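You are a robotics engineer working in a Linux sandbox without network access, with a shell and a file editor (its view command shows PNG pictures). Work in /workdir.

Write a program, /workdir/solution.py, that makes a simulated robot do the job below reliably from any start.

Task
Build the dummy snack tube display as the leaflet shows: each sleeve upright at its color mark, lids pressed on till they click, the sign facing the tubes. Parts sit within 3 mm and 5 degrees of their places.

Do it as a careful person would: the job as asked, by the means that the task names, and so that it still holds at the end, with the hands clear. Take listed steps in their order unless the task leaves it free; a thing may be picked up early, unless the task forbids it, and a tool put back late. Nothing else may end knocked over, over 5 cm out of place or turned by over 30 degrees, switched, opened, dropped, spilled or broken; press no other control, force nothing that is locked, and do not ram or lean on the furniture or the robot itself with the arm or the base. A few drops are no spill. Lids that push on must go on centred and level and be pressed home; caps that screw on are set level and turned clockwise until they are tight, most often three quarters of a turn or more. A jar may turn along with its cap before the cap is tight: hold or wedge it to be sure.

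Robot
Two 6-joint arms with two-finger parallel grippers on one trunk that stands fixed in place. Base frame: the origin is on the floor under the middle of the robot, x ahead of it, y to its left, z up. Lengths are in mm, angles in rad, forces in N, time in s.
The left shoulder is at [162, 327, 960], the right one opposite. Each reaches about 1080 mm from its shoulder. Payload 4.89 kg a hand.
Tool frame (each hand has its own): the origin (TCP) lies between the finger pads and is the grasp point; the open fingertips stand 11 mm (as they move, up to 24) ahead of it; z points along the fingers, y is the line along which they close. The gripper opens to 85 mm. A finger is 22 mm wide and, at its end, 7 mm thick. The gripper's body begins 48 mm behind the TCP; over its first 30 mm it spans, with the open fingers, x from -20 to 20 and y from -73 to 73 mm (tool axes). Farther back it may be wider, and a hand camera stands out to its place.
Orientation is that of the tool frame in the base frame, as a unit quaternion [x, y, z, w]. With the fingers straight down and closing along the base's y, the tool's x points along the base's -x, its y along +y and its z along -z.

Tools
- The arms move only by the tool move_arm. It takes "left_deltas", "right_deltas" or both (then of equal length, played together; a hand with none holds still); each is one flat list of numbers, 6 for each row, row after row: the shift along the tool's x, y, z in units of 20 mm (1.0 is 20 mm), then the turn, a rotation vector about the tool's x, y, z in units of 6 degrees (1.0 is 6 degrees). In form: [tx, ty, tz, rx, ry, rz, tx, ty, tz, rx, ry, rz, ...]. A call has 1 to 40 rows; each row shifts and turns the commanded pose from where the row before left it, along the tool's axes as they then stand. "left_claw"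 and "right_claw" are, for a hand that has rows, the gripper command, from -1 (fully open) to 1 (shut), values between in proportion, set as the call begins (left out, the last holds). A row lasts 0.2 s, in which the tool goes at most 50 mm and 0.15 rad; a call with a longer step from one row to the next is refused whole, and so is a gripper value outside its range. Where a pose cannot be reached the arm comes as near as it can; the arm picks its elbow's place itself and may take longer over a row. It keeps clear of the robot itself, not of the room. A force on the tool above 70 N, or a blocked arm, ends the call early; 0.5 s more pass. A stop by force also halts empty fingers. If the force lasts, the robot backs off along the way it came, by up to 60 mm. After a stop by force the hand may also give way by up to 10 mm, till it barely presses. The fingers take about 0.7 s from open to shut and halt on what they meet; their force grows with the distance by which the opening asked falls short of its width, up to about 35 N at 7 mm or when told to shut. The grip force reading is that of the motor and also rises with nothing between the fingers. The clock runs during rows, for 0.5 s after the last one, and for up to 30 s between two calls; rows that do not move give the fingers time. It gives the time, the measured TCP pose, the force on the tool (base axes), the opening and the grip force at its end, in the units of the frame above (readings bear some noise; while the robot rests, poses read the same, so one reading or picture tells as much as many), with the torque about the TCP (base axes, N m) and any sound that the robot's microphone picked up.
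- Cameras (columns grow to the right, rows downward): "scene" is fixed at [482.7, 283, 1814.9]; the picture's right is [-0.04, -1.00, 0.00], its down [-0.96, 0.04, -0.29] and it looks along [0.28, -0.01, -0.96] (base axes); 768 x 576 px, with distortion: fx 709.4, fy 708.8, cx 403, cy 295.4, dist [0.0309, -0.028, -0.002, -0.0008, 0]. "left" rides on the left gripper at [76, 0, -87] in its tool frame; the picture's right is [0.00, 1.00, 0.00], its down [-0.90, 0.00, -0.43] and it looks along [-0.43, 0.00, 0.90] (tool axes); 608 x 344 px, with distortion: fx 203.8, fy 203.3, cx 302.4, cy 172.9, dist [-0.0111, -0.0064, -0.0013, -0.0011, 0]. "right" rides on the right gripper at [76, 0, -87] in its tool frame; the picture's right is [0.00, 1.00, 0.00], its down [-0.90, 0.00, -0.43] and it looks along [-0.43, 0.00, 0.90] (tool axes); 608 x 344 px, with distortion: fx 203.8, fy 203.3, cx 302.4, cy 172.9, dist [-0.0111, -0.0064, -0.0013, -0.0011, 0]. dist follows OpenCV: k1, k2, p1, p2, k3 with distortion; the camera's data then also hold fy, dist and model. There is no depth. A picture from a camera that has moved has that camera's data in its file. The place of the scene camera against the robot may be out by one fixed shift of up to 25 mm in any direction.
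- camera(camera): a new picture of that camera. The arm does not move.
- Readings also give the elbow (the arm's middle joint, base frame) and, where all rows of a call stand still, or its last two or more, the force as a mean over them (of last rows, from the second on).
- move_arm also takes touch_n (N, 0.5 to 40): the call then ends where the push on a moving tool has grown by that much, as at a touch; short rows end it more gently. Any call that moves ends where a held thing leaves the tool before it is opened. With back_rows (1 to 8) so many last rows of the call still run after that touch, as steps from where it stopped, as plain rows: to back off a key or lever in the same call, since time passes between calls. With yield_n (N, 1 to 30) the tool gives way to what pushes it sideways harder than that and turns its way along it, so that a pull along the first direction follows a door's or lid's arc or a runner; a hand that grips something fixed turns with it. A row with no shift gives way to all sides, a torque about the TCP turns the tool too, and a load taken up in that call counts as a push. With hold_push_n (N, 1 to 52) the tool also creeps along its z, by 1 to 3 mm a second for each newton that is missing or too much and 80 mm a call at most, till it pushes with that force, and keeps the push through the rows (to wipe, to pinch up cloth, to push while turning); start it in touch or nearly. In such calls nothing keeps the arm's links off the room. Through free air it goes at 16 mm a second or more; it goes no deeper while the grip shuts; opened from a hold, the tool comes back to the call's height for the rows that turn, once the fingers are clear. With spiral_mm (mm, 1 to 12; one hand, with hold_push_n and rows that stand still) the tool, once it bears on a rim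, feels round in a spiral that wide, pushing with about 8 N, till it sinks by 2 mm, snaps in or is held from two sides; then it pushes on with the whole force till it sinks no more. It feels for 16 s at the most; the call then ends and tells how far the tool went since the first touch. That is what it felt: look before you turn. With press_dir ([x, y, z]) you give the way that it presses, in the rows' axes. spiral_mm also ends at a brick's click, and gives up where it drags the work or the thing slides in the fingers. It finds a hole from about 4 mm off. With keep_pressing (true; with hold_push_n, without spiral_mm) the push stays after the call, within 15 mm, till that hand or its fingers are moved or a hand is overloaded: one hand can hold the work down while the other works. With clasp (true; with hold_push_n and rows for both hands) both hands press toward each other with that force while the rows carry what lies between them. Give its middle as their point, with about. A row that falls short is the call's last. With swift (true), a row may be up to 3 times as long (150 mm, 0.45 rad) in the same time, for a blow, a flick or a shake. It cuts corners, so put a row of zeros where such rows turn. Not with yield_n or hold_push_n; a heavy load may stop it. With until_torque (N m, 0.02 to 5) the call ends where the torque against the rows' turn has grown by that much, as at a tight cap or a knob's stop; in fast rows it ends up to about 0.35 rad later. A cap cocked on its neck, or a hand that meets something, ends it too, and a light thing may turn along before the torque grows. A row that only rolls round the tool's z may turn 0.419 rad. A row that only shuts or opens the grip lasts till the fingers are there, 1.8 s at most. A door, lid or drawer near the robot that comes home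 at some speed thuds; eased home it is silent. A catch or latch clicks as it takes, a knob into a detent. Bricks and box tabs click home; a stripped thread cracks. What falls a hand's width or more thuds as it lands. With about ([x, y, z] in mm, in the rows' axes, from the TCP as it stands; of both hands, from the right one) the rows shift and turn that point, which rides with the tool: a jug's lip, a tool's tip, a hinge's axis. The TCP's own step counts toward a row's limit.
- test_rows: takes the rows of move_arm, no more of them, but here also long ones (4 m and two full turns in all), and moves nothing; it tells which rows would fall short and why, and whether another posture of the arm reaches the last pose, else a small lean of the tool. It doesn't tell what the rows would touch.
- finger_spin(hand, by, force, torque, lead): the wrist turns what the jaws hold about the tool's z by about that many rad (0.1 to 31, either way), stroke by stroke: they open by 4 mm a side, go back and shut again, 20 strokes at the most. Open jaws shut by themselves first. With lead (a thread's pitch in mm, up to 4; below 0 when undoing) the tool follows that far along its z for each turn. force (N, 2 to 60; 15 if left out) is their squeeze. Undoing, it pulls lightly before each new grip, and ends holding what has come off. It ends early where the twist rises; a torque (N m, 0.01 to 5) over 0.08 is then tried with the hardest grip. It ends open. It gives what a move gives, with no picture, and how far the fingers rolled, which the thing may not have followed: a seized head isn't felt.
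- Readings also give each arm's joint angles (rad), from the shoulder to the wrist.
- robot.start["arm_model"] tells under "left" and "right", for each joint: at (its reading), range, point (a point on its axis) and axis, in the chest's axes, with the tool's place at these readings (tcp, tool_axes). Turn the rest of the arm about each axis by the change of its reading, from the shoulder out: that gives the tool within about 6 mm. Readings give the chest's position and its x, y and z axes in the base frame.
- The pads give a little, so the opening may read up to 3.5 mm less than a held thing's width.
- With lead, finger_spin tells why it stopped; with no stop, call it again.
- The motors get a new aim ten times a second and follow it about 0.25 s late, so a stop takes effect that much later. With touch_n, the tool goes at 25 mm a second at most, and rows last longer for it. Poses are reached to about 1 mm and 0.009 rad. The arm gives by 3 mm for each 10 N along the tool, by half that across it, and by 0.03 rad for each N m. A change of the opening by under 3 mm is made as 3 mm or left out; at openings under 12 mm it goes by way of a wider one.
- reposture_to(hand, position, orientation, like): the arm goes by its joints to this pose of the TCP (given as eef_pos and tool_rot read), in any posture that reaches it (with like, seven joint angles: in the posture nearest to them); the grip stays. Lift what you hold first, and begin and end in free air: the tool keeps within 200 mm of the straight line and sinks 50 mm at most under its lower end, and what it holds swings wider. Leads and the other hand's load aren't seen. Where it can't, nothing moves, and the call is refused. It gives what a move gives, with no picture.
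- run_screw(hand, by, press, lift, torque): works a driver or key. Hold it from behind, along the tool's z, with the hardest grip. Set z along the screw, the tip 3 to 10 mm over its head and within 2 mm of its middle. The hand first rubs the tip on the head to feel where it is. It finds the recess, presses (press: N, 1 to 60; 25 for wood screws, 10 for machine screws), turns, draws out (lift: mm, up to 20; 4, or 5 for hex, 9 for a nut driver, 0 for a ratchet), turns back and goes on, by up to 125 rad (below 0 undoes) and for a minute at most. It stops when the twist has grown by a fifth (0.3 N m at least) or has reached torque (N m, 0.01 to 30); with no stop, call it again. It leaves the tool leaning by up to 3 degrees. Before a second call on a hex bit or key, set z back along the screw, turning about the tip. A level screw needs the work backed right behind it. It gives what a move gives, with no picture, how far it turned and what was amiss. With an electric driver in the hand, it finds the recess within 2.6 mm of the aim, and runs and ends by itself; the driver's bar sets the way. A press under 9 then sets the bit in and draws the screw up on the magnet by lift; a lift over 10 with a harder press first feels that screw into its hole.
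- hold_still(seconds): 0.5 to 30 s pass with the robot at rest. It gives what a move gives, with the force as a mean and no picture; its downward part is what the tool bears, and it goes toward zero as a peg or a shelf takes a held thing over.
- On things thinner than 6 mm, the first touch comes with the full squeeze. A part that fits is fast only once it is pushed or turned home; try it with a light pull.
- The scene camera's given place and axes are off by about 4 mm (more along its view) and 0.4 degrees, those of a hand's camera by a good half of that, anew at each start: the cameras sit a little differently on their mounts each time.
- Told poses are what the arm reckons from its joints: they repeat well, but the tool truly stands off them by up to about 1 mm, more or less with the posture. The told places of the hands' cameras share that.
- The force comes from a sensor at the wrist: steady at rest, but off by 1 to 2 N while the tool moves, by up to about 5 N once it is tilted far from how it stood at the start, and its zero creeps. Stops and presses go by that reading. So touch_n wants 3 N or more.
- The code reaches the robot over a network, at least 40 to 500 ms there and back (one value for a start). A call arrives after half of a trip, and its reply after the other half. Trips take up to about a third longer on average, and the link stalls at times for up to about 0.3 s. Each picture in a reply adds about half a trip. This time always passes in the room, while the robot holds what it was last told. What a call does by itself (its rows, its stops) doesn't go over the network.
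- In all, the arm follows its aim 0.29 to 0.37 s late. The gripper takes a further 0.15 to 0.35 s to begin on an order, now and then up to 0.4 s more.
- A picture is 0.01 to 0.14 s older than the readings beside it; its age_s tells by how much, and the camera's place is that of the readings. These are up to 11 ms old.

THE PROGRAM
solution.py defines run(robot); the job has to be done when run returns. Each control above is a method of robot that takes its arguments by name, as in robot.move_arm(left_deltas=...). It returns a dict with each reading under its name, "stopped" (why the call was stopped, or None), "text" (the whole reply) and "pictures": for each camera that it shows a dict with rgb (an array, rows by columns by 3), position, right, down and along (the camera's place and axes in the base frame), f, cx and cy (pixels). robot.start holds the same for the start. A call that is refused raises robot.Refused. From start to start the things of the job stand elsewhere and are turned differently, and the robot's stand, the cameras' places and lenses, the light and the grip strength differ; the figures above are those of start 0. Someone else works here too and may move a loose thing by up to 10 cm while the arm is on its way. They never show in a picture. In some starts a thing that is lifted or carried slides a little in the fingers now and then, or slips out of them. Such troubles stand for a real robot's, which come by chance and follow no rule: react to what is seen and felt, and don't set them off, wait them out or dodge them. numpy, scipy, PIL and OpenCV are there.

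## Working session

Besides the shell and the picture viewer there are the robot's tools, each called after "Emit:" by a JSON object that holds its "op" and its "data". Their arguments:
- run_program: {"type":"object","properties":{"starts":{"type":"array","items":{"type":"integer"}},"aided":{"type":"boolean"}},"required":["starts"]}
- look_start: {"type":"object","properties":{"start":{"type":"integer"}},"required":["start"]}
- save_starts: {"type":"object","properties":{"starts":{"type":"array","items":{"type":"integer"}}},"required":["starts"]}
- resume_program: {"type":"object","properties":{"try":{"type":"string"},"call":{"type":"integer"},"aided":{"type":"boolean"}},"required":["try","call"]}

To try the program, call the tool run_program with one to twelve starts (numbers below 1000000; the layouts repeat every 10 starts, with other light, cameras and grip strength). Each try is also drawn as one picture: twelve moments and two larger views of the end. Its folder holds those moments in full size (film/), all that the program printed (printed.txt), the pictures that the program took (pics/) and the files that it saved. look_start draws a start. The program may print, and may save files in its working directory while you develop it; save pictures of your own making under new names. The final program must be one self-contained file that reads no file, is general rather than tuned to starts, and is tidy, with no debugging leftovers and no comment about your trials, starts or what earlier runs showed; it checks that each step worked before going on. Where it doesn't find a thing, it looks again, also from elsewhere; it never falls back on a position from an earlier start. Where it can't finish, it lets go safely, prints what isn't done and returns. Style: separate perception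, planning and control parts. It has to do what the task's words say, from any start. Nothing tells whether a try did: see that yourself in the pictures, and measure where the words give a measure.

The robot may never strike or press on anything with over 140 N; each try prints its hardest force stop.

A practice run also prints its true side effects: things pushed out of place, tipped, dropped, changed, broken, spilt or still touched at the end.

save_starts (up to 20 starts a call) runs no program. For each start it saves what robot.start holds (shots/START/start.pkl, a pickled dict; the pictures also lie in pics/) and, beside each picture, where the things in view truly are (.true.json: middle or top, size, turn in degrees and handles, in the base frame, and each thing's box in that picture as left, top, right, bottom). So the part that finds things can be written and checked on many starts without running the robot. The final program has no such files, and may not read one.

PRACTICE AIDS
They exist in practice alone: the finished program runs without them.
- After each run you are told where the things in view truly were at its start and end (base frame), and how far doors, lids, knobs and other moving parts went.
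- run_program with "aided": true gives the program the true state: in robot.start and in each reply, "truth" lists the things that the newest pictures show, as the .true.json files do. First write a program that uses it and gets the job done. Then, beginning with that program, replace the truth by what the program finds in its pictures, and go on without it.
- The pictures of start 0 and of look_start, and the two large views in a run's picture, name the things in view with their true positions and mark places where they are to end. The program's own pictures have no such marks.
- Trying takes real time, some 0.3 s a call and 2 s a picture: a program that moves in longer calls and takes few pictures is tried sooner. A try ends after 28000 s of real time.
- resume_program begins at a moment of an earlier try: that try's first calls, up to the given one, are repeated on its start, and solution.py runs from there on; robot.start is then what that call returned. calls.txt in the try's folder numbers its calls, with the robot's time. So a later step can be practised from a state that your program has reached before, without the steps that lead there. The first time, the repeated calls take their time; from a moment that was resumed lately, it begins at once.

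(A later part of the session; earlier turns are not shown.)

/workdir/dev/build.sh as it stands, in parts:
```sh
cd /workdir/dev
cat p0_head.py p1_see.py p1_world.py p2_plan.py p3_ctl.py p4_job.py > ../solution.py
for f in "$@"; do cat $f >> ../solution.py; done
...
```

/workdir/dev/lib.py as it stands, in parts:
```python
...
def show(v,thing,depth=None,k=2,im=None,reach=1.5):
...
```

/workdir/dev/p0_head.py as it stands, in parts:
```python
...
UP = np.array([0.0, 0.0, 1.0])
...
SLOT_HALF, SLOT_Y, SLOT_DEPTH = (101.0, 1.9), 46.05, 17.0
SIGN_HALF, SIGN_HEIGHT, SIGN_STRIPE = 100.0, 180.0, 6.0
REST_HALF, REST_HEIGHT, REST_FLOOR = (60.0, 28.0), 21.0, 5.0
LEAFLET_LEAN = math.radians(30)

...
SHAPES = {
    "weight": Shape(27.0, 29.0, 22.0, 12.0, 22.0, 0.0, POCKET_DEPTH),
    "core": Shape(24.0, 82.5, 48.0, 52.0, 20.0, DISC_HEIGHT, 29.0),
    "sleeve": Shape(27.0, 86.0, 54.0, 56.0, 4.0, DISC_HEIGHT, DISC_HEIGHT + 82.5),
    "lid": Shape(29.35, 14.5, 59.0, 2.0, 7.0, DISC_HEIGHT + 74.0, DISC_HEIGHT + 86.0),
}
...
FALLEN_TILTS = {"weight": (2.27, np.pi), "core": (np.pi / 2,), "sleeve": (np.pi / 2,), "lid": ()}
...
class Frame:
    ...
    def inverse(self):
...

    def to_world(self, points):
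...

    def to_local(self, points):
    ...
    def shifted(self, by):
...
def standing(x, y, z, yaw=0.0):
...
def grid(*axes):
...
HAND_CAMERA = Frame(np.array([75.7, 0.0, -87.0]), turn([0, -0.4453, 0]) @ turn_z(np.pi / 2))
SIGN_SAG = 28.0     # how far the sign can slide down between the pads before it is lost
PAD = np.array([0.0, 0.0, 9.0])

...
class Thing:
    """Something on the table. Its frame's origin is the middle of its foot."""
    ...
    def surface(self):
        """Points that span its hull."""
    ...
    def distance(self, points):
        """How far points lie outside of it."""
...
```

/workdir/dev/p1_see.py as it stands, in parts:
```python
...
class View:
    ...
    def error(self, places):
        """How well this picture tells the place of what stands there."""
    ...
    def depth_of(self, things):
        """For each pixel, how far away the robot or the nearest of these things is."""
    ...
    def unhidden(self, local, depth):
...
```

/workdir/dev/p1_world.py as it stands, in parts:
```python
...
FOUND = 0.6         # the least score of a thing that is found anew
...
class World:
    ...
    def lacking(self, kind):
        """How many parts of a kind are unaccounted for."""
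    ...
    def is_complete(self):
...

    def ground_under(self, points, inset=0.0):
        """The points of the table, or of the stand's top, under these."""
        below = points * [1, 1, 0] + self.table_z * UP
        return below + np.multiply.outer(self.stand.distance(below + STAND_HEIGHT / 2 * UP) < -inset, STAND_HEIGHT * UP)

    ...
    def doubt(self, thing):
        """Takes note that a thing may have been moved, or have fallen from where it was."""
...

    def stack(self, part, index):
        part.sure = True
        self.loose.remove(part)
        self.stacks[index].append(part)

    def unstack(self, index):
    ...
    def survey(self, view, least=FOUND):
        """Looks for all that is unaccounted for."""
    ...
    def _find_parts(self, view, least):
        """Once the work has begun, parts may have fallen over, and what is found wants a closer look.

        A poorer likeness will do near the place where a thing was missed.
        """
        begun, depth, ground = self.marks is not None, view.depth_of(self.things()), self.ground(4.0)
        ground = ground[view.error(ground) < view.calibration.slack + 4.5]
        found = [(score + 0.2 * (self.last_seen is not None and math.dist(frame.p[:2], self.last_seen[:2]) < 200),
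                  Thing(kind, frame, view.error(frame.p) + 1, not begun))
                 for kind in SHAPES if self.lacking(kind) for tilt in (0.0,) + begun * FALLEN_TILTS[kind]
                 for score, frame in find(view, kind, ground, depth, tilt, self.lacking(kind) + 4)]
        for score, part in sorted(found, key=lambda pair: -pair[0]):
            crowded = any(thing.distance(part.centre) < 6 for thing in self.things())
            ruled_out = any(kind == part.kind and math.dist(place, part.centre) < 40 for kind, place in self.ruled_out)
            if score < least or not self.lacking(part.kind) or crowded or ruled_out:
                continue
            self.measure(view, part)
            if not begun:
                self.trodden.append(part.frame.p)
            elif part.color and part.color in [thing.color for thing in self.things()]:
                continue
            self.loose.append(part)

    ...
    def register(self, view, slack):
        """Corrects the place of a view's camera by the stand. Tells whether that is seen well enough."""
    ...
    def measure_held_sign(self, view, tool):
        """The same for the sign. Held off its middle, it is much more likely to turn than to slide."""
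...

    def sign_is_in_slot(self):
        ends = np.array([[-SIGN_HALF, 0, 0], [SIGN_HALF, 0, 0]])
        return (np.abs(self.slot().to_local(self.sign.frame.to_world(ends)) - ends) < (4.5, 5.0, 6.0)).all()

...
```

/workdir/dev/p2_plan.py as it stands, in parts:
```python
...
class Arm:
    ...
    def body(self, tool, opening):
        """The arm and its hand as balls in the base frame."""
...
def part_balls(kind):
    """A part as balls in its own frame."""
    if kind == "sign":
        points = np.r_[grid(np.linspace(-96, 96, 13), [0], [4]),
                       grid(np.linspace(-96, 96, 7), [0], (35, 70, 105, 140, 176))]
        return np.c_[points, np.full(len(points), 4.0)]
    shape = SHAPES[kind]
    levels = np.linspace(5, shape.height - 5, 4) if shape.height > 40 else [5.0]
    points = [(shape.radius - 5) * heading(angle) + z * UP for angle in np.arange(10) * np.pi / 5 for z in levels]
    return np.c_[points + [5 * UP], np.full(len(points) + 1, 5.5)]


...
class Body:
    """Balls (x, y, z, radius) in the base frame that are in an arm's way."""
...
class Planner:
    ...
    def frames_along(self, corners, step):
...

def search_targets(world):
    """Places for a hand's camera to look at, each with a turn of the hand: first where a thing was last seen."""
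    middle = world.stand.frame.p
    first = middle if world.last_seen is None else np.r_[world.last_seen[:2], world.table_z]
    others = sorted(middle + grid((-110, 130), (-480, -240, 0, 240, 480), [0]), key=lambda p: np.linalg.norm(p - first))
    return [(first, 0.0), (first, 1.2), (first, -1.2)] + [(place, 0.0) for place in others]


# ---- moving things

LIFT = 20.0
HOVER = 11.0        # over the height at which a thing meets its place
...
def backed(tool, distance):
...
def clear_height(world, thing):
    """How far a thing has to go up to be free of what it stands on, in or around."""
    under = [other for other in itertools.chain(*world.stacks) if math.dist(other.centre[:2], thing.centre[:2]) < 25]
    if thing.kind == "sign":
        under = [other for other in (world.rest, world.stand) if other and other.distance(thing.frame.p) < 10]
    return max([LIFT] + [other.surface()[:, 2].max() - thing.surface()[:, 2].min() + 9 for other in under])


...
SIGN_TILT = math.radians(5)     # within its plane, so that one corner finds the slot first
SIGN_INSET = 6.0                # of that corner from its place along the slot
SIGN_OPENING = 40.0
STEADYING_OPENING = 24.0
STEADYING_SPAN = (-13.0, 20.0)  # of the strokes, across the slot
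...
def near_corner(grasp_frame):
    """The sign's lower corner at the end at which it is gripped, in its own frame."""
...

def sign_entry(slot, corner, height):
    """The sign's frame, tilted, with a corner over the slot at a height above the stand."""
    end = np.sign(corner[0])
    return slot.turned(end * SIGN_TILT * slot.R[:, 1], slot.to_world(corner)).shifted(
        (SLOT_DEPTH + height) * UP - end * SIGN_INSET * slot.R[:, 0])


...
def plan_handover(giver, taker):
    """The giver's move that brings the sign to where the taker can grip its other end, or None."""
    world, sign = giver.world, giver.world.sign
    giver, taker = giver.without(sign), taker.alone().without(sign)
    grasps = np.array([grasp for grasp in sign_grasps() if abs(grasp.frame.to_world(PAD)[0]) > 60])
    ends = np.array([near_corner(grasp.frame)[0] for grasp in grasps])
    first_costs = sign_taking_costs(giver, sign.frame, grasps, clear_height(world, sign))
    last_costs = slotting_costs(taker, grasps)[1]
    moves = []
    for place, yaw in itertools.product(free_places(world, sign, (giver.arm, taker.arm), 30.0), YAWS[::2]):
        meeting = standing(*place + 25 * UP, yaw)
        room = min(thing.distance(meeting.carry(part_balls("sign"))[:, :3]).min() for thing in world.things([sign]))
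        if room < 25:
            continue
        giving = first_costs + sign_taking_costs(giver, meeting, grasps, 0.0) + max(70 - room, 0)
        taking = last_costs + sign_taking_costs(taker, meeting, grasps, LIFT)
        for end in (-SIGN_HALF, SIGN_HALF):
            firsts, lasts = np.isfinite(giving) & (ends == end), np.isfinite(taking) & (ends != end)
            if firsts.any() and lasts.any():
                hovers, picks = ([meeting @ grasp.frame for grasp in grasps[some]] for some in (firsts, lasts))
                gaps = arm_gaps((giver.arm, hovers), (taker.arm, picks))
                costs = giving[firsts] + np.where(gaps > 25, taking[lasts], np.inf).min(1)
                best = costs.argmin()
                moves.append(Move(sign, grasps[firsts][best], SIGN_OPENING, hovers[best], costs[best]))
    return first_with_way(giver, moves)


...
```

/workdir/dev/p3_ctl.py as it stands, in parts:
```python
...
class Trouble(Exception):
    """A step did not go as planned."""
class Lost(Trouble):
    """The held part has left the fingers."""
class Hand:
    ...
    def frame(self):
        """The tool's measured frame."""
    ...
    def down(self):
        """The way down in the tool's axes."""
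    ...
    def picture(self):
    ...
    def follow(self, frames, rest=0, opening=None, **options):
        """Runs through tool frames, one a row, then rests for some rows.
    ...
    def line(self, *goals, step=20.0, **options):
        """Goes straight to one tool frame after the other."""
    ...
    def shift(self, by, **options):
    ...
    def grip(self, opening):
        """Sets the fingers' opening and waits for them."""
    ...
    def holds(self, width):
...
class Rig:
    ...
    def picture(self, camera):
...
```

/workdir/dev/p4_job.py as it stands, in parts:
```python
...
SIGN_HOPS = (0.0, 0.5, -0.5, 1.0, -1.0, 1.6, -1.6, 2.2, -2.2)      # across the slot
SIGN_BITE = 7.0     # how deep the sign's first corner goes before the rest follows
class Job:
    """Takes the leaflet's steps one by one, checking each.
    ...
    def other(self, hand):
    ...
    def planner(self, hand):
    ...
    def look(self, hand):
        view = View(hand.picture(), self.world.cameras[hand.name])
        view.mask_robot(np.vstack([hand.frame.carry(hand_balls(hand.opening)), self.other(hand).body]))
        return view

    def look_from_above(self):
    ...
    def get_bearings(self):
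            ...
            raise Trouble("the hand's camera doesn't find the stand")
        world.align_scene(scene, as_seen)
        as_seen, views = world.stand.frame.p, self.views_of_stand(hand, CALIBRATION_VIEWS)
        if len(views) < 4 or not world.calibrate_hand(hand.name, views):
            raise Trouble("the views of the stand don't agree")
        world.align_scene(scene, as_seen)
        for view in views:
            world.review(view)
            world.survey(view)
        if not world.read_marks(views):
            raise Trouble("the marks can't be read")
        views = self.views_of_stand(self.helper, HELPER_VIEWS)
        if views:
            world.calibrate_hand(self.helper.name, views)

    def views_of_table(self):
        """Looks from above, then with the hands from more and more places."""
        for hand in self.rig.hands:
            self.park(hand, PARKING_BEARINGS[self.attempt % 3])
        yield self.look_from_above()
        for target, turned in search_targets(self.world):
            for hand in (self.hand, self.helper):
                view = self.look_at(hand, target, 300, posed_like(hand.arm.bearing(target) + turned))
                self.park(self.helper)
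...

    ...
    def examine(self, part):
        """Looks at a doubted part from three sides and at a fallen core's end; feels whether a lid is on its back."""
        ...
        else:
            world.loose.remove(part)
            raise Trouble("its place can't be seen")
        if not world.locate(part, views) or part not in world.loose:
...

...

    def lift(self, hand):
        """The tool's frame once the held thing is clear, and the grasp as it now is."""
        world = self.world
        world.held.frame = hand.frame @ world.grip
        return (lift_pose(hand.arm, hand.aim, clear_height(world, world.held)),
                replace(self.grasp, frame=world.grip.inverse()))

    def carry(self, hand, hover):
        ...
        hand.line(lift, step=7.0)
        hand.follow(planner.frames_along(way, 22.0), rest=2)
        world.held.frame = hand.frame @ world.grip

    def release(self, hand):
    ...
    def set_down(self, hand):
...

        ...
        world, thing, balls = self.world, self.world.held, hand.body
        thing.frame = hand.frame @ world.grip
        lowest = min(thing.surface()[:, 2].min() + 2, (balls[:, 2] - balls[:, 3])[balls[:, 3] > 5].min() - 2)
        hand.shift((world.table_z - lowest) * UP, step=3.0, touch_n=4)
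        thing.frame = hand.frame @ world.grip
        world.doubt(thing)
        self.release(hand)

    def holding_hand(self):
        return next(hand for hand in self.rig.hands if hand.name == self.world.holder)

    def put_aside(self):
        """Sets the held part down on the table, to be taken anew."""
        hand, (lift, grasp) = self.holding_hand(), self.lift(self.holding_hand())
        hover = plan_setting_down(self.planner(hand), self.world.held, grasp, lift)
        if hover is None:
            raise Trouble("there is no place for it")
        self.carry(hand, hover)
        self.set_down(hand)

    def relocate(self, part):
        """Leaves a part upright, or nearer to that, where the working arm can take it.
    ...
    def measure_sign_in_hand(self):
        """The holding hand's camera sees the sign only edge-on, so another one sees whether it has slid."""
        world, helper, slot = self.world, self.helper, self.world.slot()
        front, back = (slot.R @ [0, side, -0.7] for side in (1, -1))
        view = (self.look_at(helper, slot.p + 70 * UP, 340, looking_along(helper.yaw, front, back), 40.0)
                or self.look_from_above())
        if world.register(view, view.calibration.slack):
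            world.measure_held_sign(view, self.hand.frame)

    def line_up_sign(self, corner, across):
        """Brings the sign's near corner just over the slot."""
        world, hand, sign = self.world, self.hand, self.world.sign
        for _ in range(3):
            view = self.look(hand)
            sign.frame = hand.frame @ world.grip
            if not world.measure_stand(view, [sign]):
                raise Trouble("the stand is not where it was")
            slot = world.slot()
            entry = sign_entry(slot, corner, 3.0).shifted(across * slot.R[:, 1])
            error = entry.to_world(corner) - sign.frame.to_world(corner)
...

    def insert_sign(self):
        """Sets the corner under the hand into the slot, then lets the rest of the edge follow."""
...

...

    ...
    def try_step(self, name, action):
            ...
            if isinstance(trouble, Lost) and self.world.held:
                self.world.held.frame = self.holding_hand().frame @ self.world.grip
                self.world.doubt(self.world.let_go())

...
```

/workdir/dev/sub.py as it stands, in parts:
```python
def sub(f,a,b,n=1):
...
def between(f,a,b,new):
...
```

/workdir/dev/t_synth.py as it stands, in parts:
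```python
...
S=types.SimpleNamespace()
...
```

View /workdir/tmp/m.png

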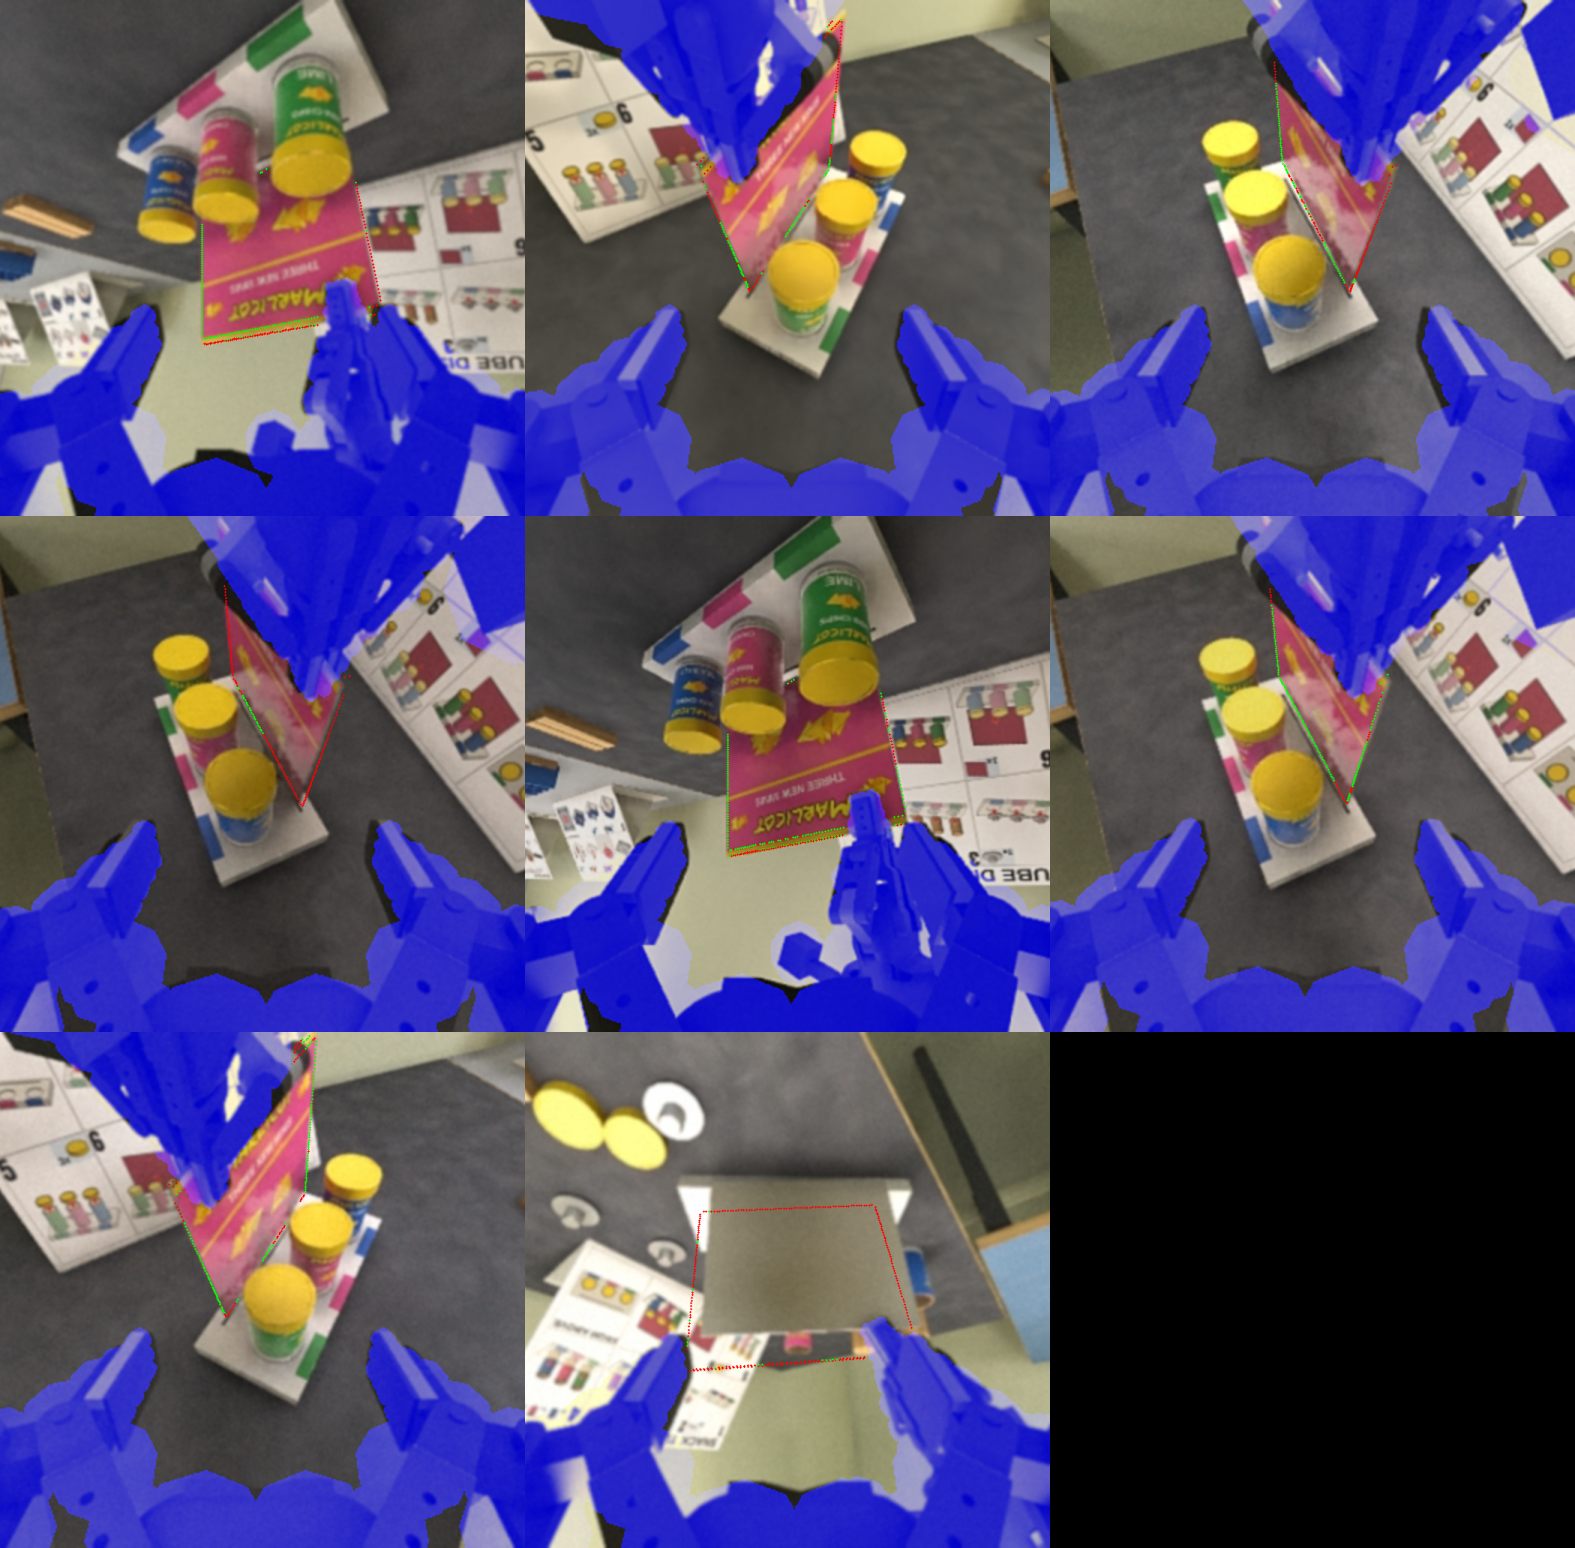

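```bash
cd /workdir/dev; grep -n "part_balls(\|HOVER" p2_plan.py p4_job.py dbg.py x_*.py t_sgn.py t_synth.py | cut -c1-170; grep -n "def free_places" -A22 p2_plan.py; cat t_sgn.py | head -40; grep -n "class View" -A45 p1_see.py | head -80
```

```text
p2_plan.py:112:def part_balls(kind):
p2_plan.py:346:HOVER = 11.0        # over the height at which a thing meets its place
p2_plan.py:405:    balls = np.vstack([hand_balls(grasp.width), grasp.frame.inverse().carry(part_balls(thing.kind))])
p2_plan.py:444:    choices = [[tool, tool.shifted((drop + HOVER) * UP), backed(tool, 25), backed(tool, 60)] for tool in tools]
p2_plan.py:589:    points = part.frame.to_world(part_balls(part.kind)[:, :3])
p2_plan.py:650:    choices = [[sign_entry(slot, near_corner(grasp.frame), HOVER) @ grasp.frame, backed(slot @ grasp.frame, 50)]
p2_plan.py:685:        room = min(thing.distance(meeting.carry(part_balls("sign"))[:, :3]).min() for thing in world.things([sign]))
p4_job.py:531:            self.carry(hand, sign_entry(world.slot(), near_corner(world.grip.inverse()), HOVER) @ world.grip.inverse())
512:def free_places(world, thing, arms, least_room=56.0):
513-    """Places on the table with room for a thing, well within some arms' reach, the nearest first."""
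514-    hull = cv2.convexHull(np.array(world.trodden)[:, :2].astype(np.float32))
515-    places = np.array([p for p in world.ground(25.0) if cv2.pointPolygonTest(hull, (p[0], p[1]), False) >= 0])
516-    places[:, 2] = world.table_z
517-    room = np.min([other.distance(places + z * UP) for other in world.things([thing]) for z in (8, 80)], axis=0)
518-    far = np.max([np.linalg.norm((places - arm.mount)[:, :2], axis=1) for arm in arms], axis=0)
519-    costs = np.linalg.norm(places - thing.centre, axis=1) + 5 * np.maximum(120 - room, 0) + 3 * np.maximum(far - 760, 0)
520-    costs[(room < least_room) | (far > 920)] = np.inf
521-    chosen = []
522-    while len(chosen) < 5 and np.isfinite(costs.min()):
523-        chosen.append(places[costs.argmin()])
524-        costs[np.linalg.norm(places - chosen[-1], axis=1) < 80] = np.inf
525-    return chosen
526-
527-
528-def table_goals(world, part, arms):
529-    """Lists of frames in which to leave a part on the table for the first of the arms, the best first.
530-
531-    Where a flat part can't be set upright, it is left tilted so that it falls upright, if need be from just
532-    over the table. Failing that, a part is laid down elsewhere, a tall one with its top toward the arm.
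533-    """
534-    places = free_places(world, part, arms)
"""sign step only, on synthetic layouts with the tubes already built; sign turned more widely"""
import t_synth as T, builtins
from t_synth import *
_lay=T.layout
def lay(seed):
    L=_lay(seed); r=np.random.default_rng(seed+7)
    for k in range(100):
        f=standing(*(L['rest'].frame.p[:2]+r.uniform(-20,20,2)),740.,L['rest'].frame.yaw+r.uniform(-.5,.5))
        s=Thing('sign',f.shifted(5*UP))
        if min(t.distance(s.surface()).min() for t in (L['stand'],L['leaflet']) if t)>40: L['rest'].frame=f; L['sign'].frame=s.frame; break
    return L
T.layout=lay
def add(j,kind):
    w=j.world; part,index=pairings(w,kind)[0]; part.frame=standing(*w.seat(index,kind)); w.loose.remove(part); w.stacks[index].append(part); j.pressed.add(index)
Job.add_part=add
def one2(s): return T.one(s)
if __name__=='__main__':
    from multiprocessing import Pool
    seeds=range(int(sys.argv[1]),int(sys.argv[2])) if len(sys.argv)==3 else map(int,sys.argv[2:])
    with Pool(2) as p:
        for r in p.imap_unordered(one2,seeds): builtins.print(r,flush=True)
29:class View:
30-    """One picture with its camera."""
31-
32-    def __init__(self, picture, calibration):
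33-        self.told, self.calibration = camera_frame(picture), calibration
34-        self.frame = self.told @ calibration.correction
35-        self.focal = np.array([picture["f"], picture.get("fy", picture["f"])], float)
36-        self.middle = np.array([picture["cx"], picture["cy"]], float)
37-        self.dist = np.array(picture.get("dist", np.zeros(5)), float)
38-        self.rgb = cv2.GaussianBlur(np.asarray(picture["rgb"], np.float32), (0, 0), 0.6)
39-        self.size = np.array(self.rgb.shape[1::-1])
40-        self.robot_depth = np.full(self.rgb.shape[:2], np.inf, np.float32)
41-
42-    @cached_property
43-    def colors(self):
44-        """For each name of a colour, the pixels that have it."""
45-        hue, saturation, value = cv2.split(cv2.cvtColor(self.rgb / 255, cv2.COLOR_RGB2HSV))
46-        grey = saturation < 0.3
47-        dull = value[grey & (value > 0.1) & (value < 0.62) & np.isinf(self.robot_depth)]
48-        table = np.median(dull) if dull.size else 0.4
49-        found = {name: (hue > low) & (hue < high) & (saturation > least) & (value > 0.12)
50-                 for name, (low, high, least) in HUES.items()}
51-        glaring = value > 0.92
52-        found["wood"] &= (hue < 42) | (glaring & (saturation < 0.5))
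53-        found["yellow"] &= (saturation > 0.5) | (value > 0.75)
54-        wood, white = found["wood"], grey & (value > 1.5 * table)
55-        red = self.rgb[..., 0] > 1.19 * self.rgb[..., 1]
56-        bore = (wood & (value < 1.6 * table)) | (value < 0.5 * table)
57-        found.update({"grey": grey, "pale": grey & (value > 1.05 * table), "white": white, "table": grey & ~white,
58-                      "lit wood": wood & (value > table), "no wood": ~wood, "glare": grey & (value > 0.97),
59-                      "tube": np.logical_or.reduce([found[name] for name in COLORS] + [bore]),
60-                      "red": red, "print": red | found["yellow"] | wood})
61-        return found
62-
63-    @cached_property
64-    def grain(self):
65-        """How clearly the picture changes along one direction, as the cosine and sine of twice its angle."""
66-        dx, dy = (cv2.Sobel(self.rgb, cv2.CV_32F, *order) / 8 for order in ((1, 0), (0, 1)))
67-        xx, yy, xy = (cv2.GaussianBlur(product.sum(-1), (0, 0), 0.8) for product in (dx * dx, dy * dy, dx * dy))
68-        return np.stack([xx - yy, 2 * xy], -1) / (xx + yy + 10.0 ** 2)[..., None]
69-
70-    def lens(self, local):
71-        """Pixels of points given in the camera's frame."""
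72-        flat = local[..., :2] / np.maximum(local[..., 2:], 5.0)
73-        x, y = flat[..., 0], flat[..., 1]
74-        k1, k2, p1, p2, k3 = self.dist
```

```bash
cd /workdir/dev; cat t_synth.py
```

```text
"""python3 t_synth.py A B : runs the real Job with ideal kinematics + stub perception on synthetic layouts"""
import os; os.environ['OMP_NUM_THREADS']='1'; os.environ['OPENBLAS_NUM_THREADS']='1'
from lib import *
import time,types,builtins,traceback
for _f in ('p3_ctl','p4_job'): exec(compile(open(f'/workdir/dev/{_f}.py').read(),_f,'exec'),globals())
def _base(n):
    for k in range(1,6):
        w=step_state(f'041_start6{n}',k)['world']
        if w.is_complete(): break
    assert w.is_complete() and not any(w.stacks),n
    return w
BASE=[_base(n) for n in range(10)]
def layout(seed):
    r=np.random.default_rng(seed); b=BASE[seed%10]; z=740.
    hull=cv2.convexHull(np.array([t.frame.p[:2] for t in b.loose+[b.sign,b.stand]],np.float32))
    mounts=np.array([a.mount[:2] for a in ARMS.values()])
    leaf=b.leaflet and Thing("leaflet",b.leaflet.frame)
    while True:
        stand=Thing('stand',standing(*(b.stand.frame.p[:2]+r.uniform(-45,45,2)),z,r.uniform(-np.pi,np.pi)))
        rest=Thing('rest',standing(*(b.rest.frame.p[:2]+r.uniform(-55,55,2)),z,b.sign.frame.yaw+r.uniform(-.6,.6)))
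        sign=Thing('sign',rest.frame.shifted(5*UP))
        if leaf is None or min(leaf.distance(t.surface()).min() for t in (stand,sign))>40: break
    fixed=[t for t in (stand,rest,sign,leaf) if t]; parts=[]; cols=list(r.permutation(3))
    for p0 in b.loose:
        for k in range(3000):
            p=p0.frame.p[:2]+r.normal(0,70+k/10,2)
            if cv2.pointPolygonTest(hull,(float(p[0]),float(p[1])),True)<-25 or np.linalg.norm(mounts-p,axis=1).min()>1045: continue
            c=np.r_[p,z+10]
            if min(t.distance(c) for t in fixed)<68 or any(np.linalg.norm(q.frame.p[:2]-p)<88 for q in parts): continue
            break
        else: return layout(seed+1000000 if seed>=1000 else seed+500)
        v=np.zeros(3)
        if p0.kind=='sleeve': v[cols.pop()]=100
        parts.append(Thing(p0.kind,standing(*p,z),1.0,True,v))
    if seed>=1000:
        every=fixed+parts; P=np.array([t.frame.p for t in [stand,sign]+parts]); y0=leaf.frame.yaw if leaf else -np.pi/2
        for k in range(100000):
            G=standing(r.uniform(450,950),r.uniform(-650,650),z,r.uniform(-1,1)+(-np.pi/2-y0))@Frame(-stand.frame.p)
            Q=G.to_world(P)[:,:2]; d=np.linalg.norm(Q[:,None]-mounts,axis=-1)
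            front=(G.R@heading(y0+np.pi/2))[:2]
            if d.max(0).min()<1035 and 620<d[0].min()<850 and d.min()>430 and (Q@front).min()>450 and (mounts@front).max()<(Q@front).min()-200: break
        for t in every: t.frame=G@t.frame
    return dict(stand=stand,rest=rest,sign=sign,leaflet=leaf,loose=parts,marks=[COLORS[i] for i in r.permutation(3)])
class Fake:
    class Refused(Exception): pass
    def __init__(s,seed):
        st=pickle.load(open(f'/workdir/shots/{seed%10}/start.pkl','rb')); s.start=st; s.short=0; s.rows=0
        s.pose={n:tcp(st,n) for n in ARMS}; s.w={n:85. for n in ARMS}
    def read(s):
        r=dict(stopped=None,text='')
        for n in ARMS: r.update({n+'_eef_pos':s.pose[n].p,n+'_tool_rot':Rotation.from_matrix(s.pose[n].R).as_quat(),n+'_width':s.w[n],n+'_gripper_force':5.})
        return r
    def move_arm(s,**o):
        for n in ARMS:
            if n+'_claw' in o: s.w[n]=(1-o[n+'_claw'])*42.5
            for row in np.reshape(o.get(n+'_deltas',[]),(-1,6)):
                if np.linalg.norm(row[:3])*20>50 or np.linalg.norm(row[3:])*math.radians(6)>0.15: raise s.Refused('long row')
                s.pose[n]=s.pose[n]@Frame(row[:3]*20,turn(row[3:]*math.radians(6))); s.rows+=1
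                sp=ARMS[n].solve(s.pose[n].p[None],s.pose[n].R[None])[0][0]
                if sp<s.short: s.short=sp; s.where=[f.name for f in traceback.extract_stack() if hasattr(Job,f.name)][-2:]
        return s.read()
    def camera(s,camera):
        f=s.pose[camera]@HAND_CAMERA if camera!='scene' else ORIGIN
        return dict(pictures={camera:dict(position=f.p,right=f.R[:,0],down=f.R[:,1],along=f.R[:,2])})
S=types.SimpleNamespace()
def dummy(frame=None): return types.SimpleNamespace(calibration=Calibration(1.),frame=frame)
Job.look=lambda j,h:dummy(camera_frame(h.picture()))
def _above(j): S.notes.append('sceneview') if j.world.held else 0; return dummy()
Job.look_from_above=_above
def _survey(w,v,least=0):
    if w.stand is None:
        L=S.L; w.stand,w.rest,w.sign,w.leaflet,w.loose=L['stand'],L['rest'],L['sign'],L['leaflet'],list(L['loose'])
World.survey=_survey
World.measure_stand=World.measure=World.measure_placed=World.register=lambda *a,**k:True
def _cal(w,n,v): S.notes.append(f'{n[0]}{len(v)}'); return True
World.calibrate_hand=_cal
def _al(w,*a): w.trodden=[t.frame.p for t in w.things()]
World.align_scene=_al
def _marks(w,v): w.marks=S.L['marks']; return True
World.read_marks=_marks
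World.review=lambda w,v:list(w.loose)
def _mh(w,v,tool): w.held.frame=tool@w.grip; return True
World.measure_held=World.measure_held_sign=_mh
def _ms(w,v):
    if w.sign_is_in_slot() and w.held is None: w.sign.frame=w.slot(); S.lastviews=v
    w.sign.sure=True; return True
World.measure_sign=_ms
World.sign_is_gone=lambda *a:False
def _loc(w,p,v): p.sure=True; p.frame=resting(p.kind,np.r_[p.centre[:2],740.],p.frame.yaw,0 if p.frame.tilt<1.1 else np.pi/2); return True
World.locate=_loc
World.check_ends=lambda *a:True
Hand.holds=lambda *a:True
def _feel(j,h,tool,step=3.): j.go(h,tool.shifted(30*UP),0.); h.line(tool); return 0.
Job.feel=_feel
def _pd(h,f): h.rig.snaps+=1
Hand.press_down=_pd
_drag0=Job.drag
def _drag(j,h,tool,shift):
    part=min(j.world.loose,key=lambda p:np.linalg.norm(p.centre-tool.p)); _drag0(j,h,tool,shift); part.frame=part.frame.shifted(0.7*shift); S.notes.append('drag')
Job.drag=_drag
_take0=Job.take
def _take(j,h,m):
    if h is j.helper or j.step.startswith('setting'): S.notes.append(f'reloc-{m.thing.kind}-{h.name[0]}')
    return _take0(j,h,m)
Job.take=_take
_gs=Job.grip_sign
def _grip(j,h,m,v):
    if h is j.helper: S.notes.append('handover')
    return _gs(j,h,m,v)
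Job.grip_sign=_grip
_ts=Job.try_step
def _try(j,n,a): j.step=n; return _ts(j,n,a)
Job.try_step=_try
def print(*a): S.out.append(' '.join(map(str,a)))
def one(seed):
    t=time.time(); S.L=layout(seed); S.notes=[]; S.out=[]; R=Fake(seed); st=S.L['stand'].frame; sg=S.L['sign'].frame
    S.job=Job(R)
    try: S.job.run()
    except Exception: S.out.append(traceback.format_exc()[-600:])
    c=collections.Counter(S.out); ok=S.out[-1]=='The display is built.'
    return f"{seed} {'ok' if ok else 'FAIL'} st{st.p[0]:.0f},{st.p[1]:.0f}@{np.degrees(st.yaw):.0f} sg{sg.p[0]:.0f},{sg.p[1]:.0f}@{np.degrees(sg.yaw):.0f} {' '.join(dict.fromkeys(S.notes))} {'short%.0f%s'%(R.short,R.where) if R.short<-3 else ''} {time.time()-t:.0f}s "+'; '.join(f'{k[:70]} x{n}' for k,n in c.items() if k!='The display is built.')
if __name__=='__main__':
    from multiprocessing import Pool
    seeds=range(int(sys.argv[1]),int(sys.argv[2])) if len(sys.argv)==3 else map(int,sys.argv[2:])
    with Pool(2) as p:
        for r in p.imap_unordered(one,seeds): builtins.print(r,flush=True)
```

```bash
cd /workdir/dev; mkdir -p /workdir/tmp/old && tar xzf /workdir/bak/dev_049.tgz -C /workdir/tmp/old; ls /workdir/tmp/old | head -3; python3 - <<'E'
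from sub import *
# --- head
sub('p0_head.py', """SIGN_SAG = 28.0     # how far the sign can slide down between the pads before it is lost
PAD =""", """PAD =""")
sub('p0_head.py', """SIGN_HALF, SIGN_HEIGHT, SIGN_STRIPE = 100.0, 180.0, 6.0
""", """SIGN_HALF, SIGN_HEIGHT, SIGN_STRIPE = 100.0, 180.0, 6.0
SIGN_SAG = 28.0     # how far the held sign can slide down between the pads before it is lost
""")
# --- world
sub('p1_world.py', """    def stack(self, part, index):""", """    def rule_out(self, part):
        \"\"\"Takes note that a part is not where it was thought to be, and so is unaccounted for.\"\"\"
        self.loose.remove(part)
        self.ruled_out.append((part.kind, part.centre))

    def stack(self, part, index):""")
sub('p1_world.py', """            self.loose.remove(part)
            self.ruled_out.append((kind, part.centre))
            return False""", """            self.rule_out(part)
            return False""")
sub('p1_world.py', """        \"\"\"Once the work has begun, parts may have fallen over, and what is found wants a closer look.

        A poorer likeness will do near the place where a thing was missed.
        \"\"\"
        begun, depth, ground = self.marks is not None, view.depth_of(self.things()), self.ground(4.0)
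        ground = ground[view.error(ground) < view.calibration.slack + 4.5]
        found = [(score + 0.2 * (self.last_seen is not None and math.dist(frame.p[:2], self.last_seen[:2]) < 200),
                  Thing(kind, frame, view.error(frame.p) + 1, not begun))
                 for kind in SHAPES if self.lacking(kind) for tilt in (0.0,) + begun * FALLEN_TILTS[kind]
""", """        \"\"\"Once the work has begun, what is found wants a closer look.

        A part that was missed may have fallen over, and near its last place a poorer likeness will do.
        \"\"\"
        begun, depth, ground = self.marks is not None, view.depth_of(self.things()), self.ground(4.0)
        ground, missed = ground[view.error(ground) < view.calibration.slack + 4.5], self.last_seen is not None
        found = [(score + 0.2 * (missed and math.dist(frame.p[:2], self.last_seen[:2]) < 200),
                  Thing(kind, frame, view.error(frame.p) + 1, not begun))
                 for kind in SHAPES if self.lacking(kind)
                 for tilt in (0.0,) + (begun and (missed or least < FOUND)) * FALLEN_TILTS[kind]
""")
sub('p1_world.py', """    def ground_under(self""", """    def work_area(self, step, rim=0.0):
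        \"\"\"A grid of points on the table between the places on which things have stood, and within a rim round those.\"\"\"
        hull = cv2.convexHull(np.array(self.trodden)[:, :2].astype(np.float32))
        places = np.array([p for p in self.ground(step) if cv2.pointPolygonTest(hull, (p[0], p[1]), True) >= -rim])
        return places * [1, 1, 0] + self.table_z * UP

    def ground_under(self""")
sub('p1_world.py', """    def sign_is_in_slot(self):""", """    def sign_height(self, corner):
        \"\"\"How high a point of the sign is over the stand's top.\"\"\"
        return self.slot().to_local(self.sign.frame.to_world(corner))[2] - SLOT_DEPTH

    def sign_is_in_slot(self):""")
# --- plan
sub('p2_plan.py', """    hull = cv2.convexHull(np.array(world.trodden)[:, :2].astype(np.float32))
    places = np.array([p for p in world.ground(25.0) if cv2.pointPolygonTest(hull, (p[0], p[1]), False) >= 0])
    places[:, 2] = world.table_z
""", """    places = world.work_area(25.0)
""")
between('p2_plan.py', "def search_targets(world):", "# ---- moving things", '''def blind_spots(world, view):
    """The middles of the widest free patches of the table that a view doesn't show."""
    places, things, spots = world.work_area(20.0, 130.0) + 15 * UP, world.things([world.leaflet]), []
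    free = np.min([thing.distance(places) for thing in world.things()], axis=0) > 30
    places = places[free & ~view.unhidden(view.frame.to_local(places), view.depth_of(things))]
    while len(places) and len(spots) < 3:
        spots.append(places[(cdist(places, places) < 70).sum(1).argmax()])
        places = places[np.linalg.norm(places - spots[-1], axis=1) > 150]
    return spots


def search_targets(world, scene):
    """Places for a hand's camera to look at, each with a turn of the hand.

    First comes where a thing was last seen, then what is hidden in the scene's view, then the rest of the table.
    """
    middle = world.stand.frame.p
    last = [] if world.last_seen is None else [np.r_[world.last_seen[:2], world.table_z]]
    others = sorted(middle + grid((-110, 130), (-480, -240, 0, 240, 480), [0]),
                    key=lambda place: math.dist(place, (last + [middle])[0]))
    return [*itertools.product(last + blind_spots(world, scene), (0.0, 1.2, -1.2)), *itertools.product(others, [0.0])]


''')
sub('p2_plan.py', """    \"\"\"A part as balls in its own frame.\"\"\"
    if kind == "sign":
        points = np.r_[grid(np.linspace(-96, 96, 13), [0], [4]),""", """    \"\"\"A part as balls in its own frame; the sign with room to slide down.\"\"\"
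    if kind == "sign":
        points = np.r_[grid(np.linspace(-96, 96, 13), [0], (4 - SIGN_SAG, 4)),""")
sub('p2_plan.py', """    if thing.kind == "sign":
        under = [other for other in (world.rest, world.stand) if other and other.distance(thing.frame.p) < 10]
    return max([LIFT] + [other.surface()[:, 2].max() - thing.surface()[:, 2].min() + 9 for other in under])""",
"""    if thing.kind == "sign":
        under = [other for other in (world.rest, world.stand) if other and other.distance(thing.frame.p) < 10]
    spare = 9 + SIGN_SAG * (thing.kind == "sign")
    return max([LIFT] + [other.surface()[:, 2].max() - thing.surface()[:, 2].min() + spare for other in under])""")
sub('p2_plan.py', """SIGN_OPENING = 40.0
""", """SIGN_ASIDE = -8.0               # across the slot, where that corner can be set on the stand's top
SIGN_OPENING = 40.0
""")
sub('p2_plan.py', """def sign_entry(slot, corner, height):
    \"\"\"The sign's frame, tilted, with a corner over the slot at a height above the stand.\"\"\"
    end = np.sign(corner[0])
    return slot.turned(end * SIGN_TILT * slot.R[:, 1], slot.to_world(corner)).shifted(
        (SLOT_DEPTH + height) * UP - end * SIGN_INSET * slot.R[:, 0])
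""", """def sign_entry(slot, corner, across, height):
    \"\"\"The sign's frame, tilted, with a corner over the slot or beside it, at a height above the stand.\"\"\"
    end = np.sign(corner[0])
    return slot.turned(end * SIGN_TILT * slot.R[:, 1], slot.to_world(corner)).shifted(
        slot.R @ [-end * SIGN_INSET, across, SLOT_DEPTH + height])


def sign_hover(slot, grasp_frame):
    \"\"\"The tool's frame to which the sign is carried.\"\"\"
    return sign_entry(slot, near_corner(grasp_frame), SIGN_ASIDE, SIGN_SAG + 6) @ grasp_frame
""")
sub('p2_plan.py', "[[sign_entry(slot, near_corner(grasp.frame), HOVER) @ grasp.frame, backed(", "[[sign_hover(slot, grasp.frame), backed(")
sub('p2_plan.py', "standing(*place + 25 * UP, yaw)", "standing(*place + (SIGN_SAG + 10) * UP, yaw)")
# --- job
sub('p4_job.py', """        yield self.look_from_above()
        for target, turned in search_targets(self.world):""", """        yield (scene := self.look_from_above())
        for target, turned in search_targets(self.world, scene):""")
sub('p4_job.py', """            world.survey(view)
            if world.is_complete():
                return
        for view in views:""", """            world.survey(view)
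            for part in [part for part in world.loose if not part.sure]:
                self.examine(part)
            if world.is_complete():
                return
        for view in views:""")
sub('p4_job.py', """            world.loose.remove(part)
            raise Trouble("its place can't be seen")""", """            return world.rule_out(part)""")
sub('p4_job.py', """        if world.register(view, view.calibration.slack):
            world.measure_held_sign(view, self.hand.frame)

    def line_up_sign(self, corner, across):
        \"\"\"Brings the sign's near corner just over the slot.\"\"\"
        world, hand, sign = self.world, self.hand, self.world.sign
        for _ in range(3):
            view = self.look(hand)""", """        if world.register(view, view.calibration.slack):
            world.measure_held_sign(view, self.hand.frame)

    def line_up_sign(self, corner, across, height=3.0):
        \"\"\"Brings the sign's near corner over the slot, or beside it.\"\"\"
        world, hand, sign = self.world, self.hand, self.world.sign
        for _ in range(3):
            if not hand.holds(self.grasp.width):
                raise Lost("the sign has left the fingers")
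            view = self.look(hand)""")
sub('p4_job.py', "sign_entry(slot, corner, 3.0).shifted(across * slot.R[:, 1])", "sign_entry(slot, corner, across, height)")
between('p4_job.py', "    def insert_sign(self):", "        hand.picture()\n        press =", '''    def lower_sign(self, corner, by, step):
        """Lowers the sign till it touches. Returns how high its near corner then seems to be over the stand's top."""
        self.hand.shift(-by * UP, step=step, touch_n=3)
        self.world.sign.frame = self.hand.frame @ self.world.grip
        return self.world.sign_height(corner)

    def find_sign_in_hand(self, corner):
        """Sees how the sign has turned between the pads, and feels on the stand's top how far it has slid down."""
        world, hand = self.world, self.hand
        for _ in range(3):
            self.measure_sign_in_hand()
            height = max(world.sign_height(corner), 3.0)
            self.line_up_sign(corner, SIGN_ASIDE, height)
            sag = self.lower_sign(corner, height + SIGN_SAG, 1.5)
            hand.shift(5 * UP, step=2.5, rest=2)
            if abs(sag) < 2.5:
                return
            world.grip = world.grip.shifted(sag * np.array(hand.down))
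            world.sign.frame = hand.frame @ world.grip

    def insert_sign(self):
        """Sets the corner under the hand into the slot, then lets the rest of the edge follow."""
        world, hand, corner = self.world, self.hand, near_corner(self.world.grip.inverse())

        def held():
            world.sign.frame = hand.frame @ world.grip
            return world.sign.frame

        for number, across in enumerate(SIGN_HOPS):
            if number % 3 == 0:
                self.find_sign_in_hand(corner)
            self.line_up_sign(corner, across)
            height = self.lower_sign(corner, 3.0 + SIGN_BITE, 1.0)
            if height < 2.5 - SIGN_BITE:
                break
            hand.shift((3.0 - height) * UP, step=4.0, rest=2)
        else:
            raise Trouble("the sign doesn't find the slot")
        slot = world.slot()
''')
sub('p4_job.py', "sign_entry(world.slot(), near_corner(world.grip.inverse()), HOVER) @ world.grip.inverse())", "sign_hover(world.slot(), world.grip.inverse()))")
E
sh build.sh; python3 lint.py; sed -n '/def insert_sign/,/def straddle/p' p4_job.py; cat sub.py
```

```text
build.sh
dbg.py
e1.py
long way 38
2850 lines; over 120: 0 max 120
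    def insert_sign(self):
        """Sets the corner under the hand into the slot, then lets the rest of the edge follow."""
        world, hand, corner = self.world, self.hand, near_corner(self.world.grip.inverse())

        def held():
            world.sign.frame = hand.frame @ world.grip
            return world.sign.frame

        for number, across in enumerate(SIGN_HOPS):
            if number % 3 == 0:
                self.find_sign_in_hand(corner)
            self.line_up_sign(corner, across)
            height = self.lower_sign(corner, 3.0 + SIGN_BITE, 1.0)
            if height < 2.5 - SIGN_BITE:
                break
            hand.shift((3.0 - height) * UP, step=4.0, rest=2)
        else:
            raise Trouble("the sign doesn't find the slot")
        slot = world.slot()
        hand.picture()
        press = math.copysign(2.0 + min(self.attempt, 3), corner[0])    # on the slot's end, so that the far corner fits
        error = corner + (press, 0, SLOT_DEPTH - SIGN_BITE) - slot.to_local(held().to_world(corner))
        hand.shift(slot.R @ (error * [1, 0, 1]), step=2.0, touch_n=5)
        level = hand.aim.turned(math.asin(held().R[2, 0]) * slot.R[:, 1], held().to_world(corner))
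        hand.line(level, step=2.0, touch_n=5)
        hand.shift(-0.7 * press * slot.R[:, 0], step=1.0)
        hand.shift(-(SLOT_DEPTH - SIGN_BITE + 3) * UP, step=2.0, touch_n=5)
        hand.picture()
        held()
        self.measure_sign_in_hand()
        if not world.sign_is_in_slot():
            raise Trouble("the sign doesn't go down the slot")

    def straddle_sign(self):
def sub(f,a,b,n=1):
    f='/workdir/dev/'+f; s=open(f).read(); assert s.count(a)>=1,(f,a); open(f,'w').write(s.replace(a,b) if n==0 else s.replace(a,b,n))
def between(f,a,b,new):
    f='/workdir/dev/'+f; s=open(f).read(); i=s.index(a); j=s.index(b,i) if b else len(s); open(f,'w').write(s[:i]+new+s[j:])
```

```bash
cd /workdir/dev; python3 - <<'E'
from sub import *
sub('p4_job.py', """    def lift(self, hand):
        \"\"\"The tool's frame once the held thing is clear, and the grasp as it now is.\"\"\"
        world = self.world
        world.held.frame = hand.frame @ world.grip
        return""", """    def holding_hand(self):
        return next(hand for hand in self.rig.hands if hand.name == self.world.holder)

    def track_held(self):
        \"\"\"Brings the held thing's frame up to date with the hand's, and returns it.\"\"\"
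        self.world.held.frame = self.holding_hand().frame @ self.world.grip
        return self.world.held.frame

    def lift(self, hand):
        \"\"\"The tool's frame once the held thing is clear, and the grasp as it now is.\"\"\"
        world = self.world
        self.track_held()
        return""")
sub('p4_job.py', """        hand.follow(planner.frames_along(way, 22.0), rest=2)
        world.held.frame = hand.frame @ world.grip
""", """        hand.follow(planner.frames_along(way, 22.0), rest=2)
        self.track_held()
""")
sub('p4_job.py', """        thing.frame = hand.frame @ world.grip
        lowest""", """        self.track_held()
        lowest""")
sub('p4_job.py', """        thing.frame = hand.frame @ world.grip
        world.doubt(thing)
        self.release(hand)

    def holding_hand(self):
        return next(hand for hand in self.rig.hands if hand.name == self.world.holder)
""", """        self.track_held()
        world.doubt(thing)
        self.release(hand)
""")
sub('p4_job.py', """            sign.frame = hand.frame @ world.grip
            if not world.measure_stand""", """            self.track_held()
            if not world.measure_stand""")
sub('p4_job.py', """        self.world.sign.frame = self.hand.frame @ self.world.grip
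""", """        self.track_held()
""")
sub('p4_job.py', """            world.sign.frame = hand.frame @ world.grip

    def insert_sign""", """
    def insert_sign""")
sub('p4_job.py', """
        def held():
            world.sign.frame = hand.frame @ world.grip
            return world.sign.frame

""", "")
sub('p4_job.py', """        error = corner + (press, 0, SLOT_DEPTH - SIGN_BITE) - slot.to_local(held().to_world(corner))
        hand.shift(slot.R @ (error * [1, 0, 1]), step=2.0, touch_n=5)
        level = hand.aim.turned(math.asin(held().R[2, 0]) * slot.R[:, 1], held().to_world(corner))
        hand.line(level, step=2.0, touch_n=5)
""", """        error = corner + (press, 0, SLOT_DEPTH - SIGN_BITE) - slot.to_local(self.track_held().to_world(corner))
        hand.shift(slot.R @ (error * [1, 0, 1]), step=2.0, touch_n=5)
        tilted = self.track_held()
        level = hand.aim.turned(math.asin(tilted.R[2, 0]) * slot.R[:, 1], tilted.to_world(corner))
        hand.line(level, step=2.0, touch_n=5)
""")
sub('p4_job.py', """        hand.picture()
        held()
        self.measure_sign_in_hand()""", """        hand.picture()
        self.measure_sign_in_hand()""")
sub('p4_job.py', """        front, back = (slot.R @ [0, side, -0.7] for side in (1, -1))
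""", """        front, back = (slot.R @ [0, side, -0.7] for side in (1, -1))
        self.track_held()
""")
sub('p4_job.py', """                self.world.held.frame = self.holding_hand().frame @ self.world.grip
""", """                self.track_held()
""")
sub('t_synth.py', "Job.feel=_feel", """Job.feel=_feel
_ls=Job.lower_sign
def _lower(j,c,by,step):
    out=_ls(j,c,by-SIGN_SAG*(step==1.5),step)
    if step==1.0:
        a,b=j.hand.arm.body(j.hand.frame.shifted(-10*UP),3.),j.helper.body; g=(Body(a[a[:,3]>20]).distance(b[b[:,3]>20][:,:3])-1.4*b[b[:,3]>20][:,3]).min()
        if g<15: S.notes.append(f'armgap{g:.0f}')
    return out
Job.lower_sign=_lower""")
E
sh build.sh; python3 lint.py; grep -n "hand.frame @ world.grip" p4_job.py; (cd /workdir/tmp/old; sed -i 's#/workdir/dev#/workdir/tmp/old#g' lib.py t_synth.py; timeout 280 python3 t_sgn.py 0 40 > /workdir/tmp/sgn_old.txt 2>&1); timeout 280 python3 t_sgn.py 0 40 > /workdir/tmp/sgn_new.txt 2>&1; for f in old new; do echo $f $(wc -l < /workdir/tmp/sgn_$f.txt) fail $(grep -c FAIL /workdir/tmp/sgn_$f.txt) handover $(grep -c handover /workdir/tmp/sgn_$f.txt) scene $(grep -c sceneview /workdir/tmp/sgn_$f.txt); grep "FAIL\|short\|armgap\| x[0-9]" /workdir/tmp/sgn_$f.txt | cut -c1-220; done
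```

```text
long way 38
2850 lines; over 120: 0 max 120
336:            return (hand.frame @ world.grip).p[2] - world.seat(index, part.kind)[2]
348:                part.frame = Frame(np.r_[(hand.frame @ world.grip).p[:2], world.seat(index, part.kind)[2]])
old 40 fail 0 handover 7 scene 2
new 40 fail 0 handover 7 scene 2
7 ok st860,-416@99 sg494,-713@174 r8 l3 armgap13  2s 
19 ok st838,362@-81 sg719,-131@-179 l8 r3 armgap10  2s 
```

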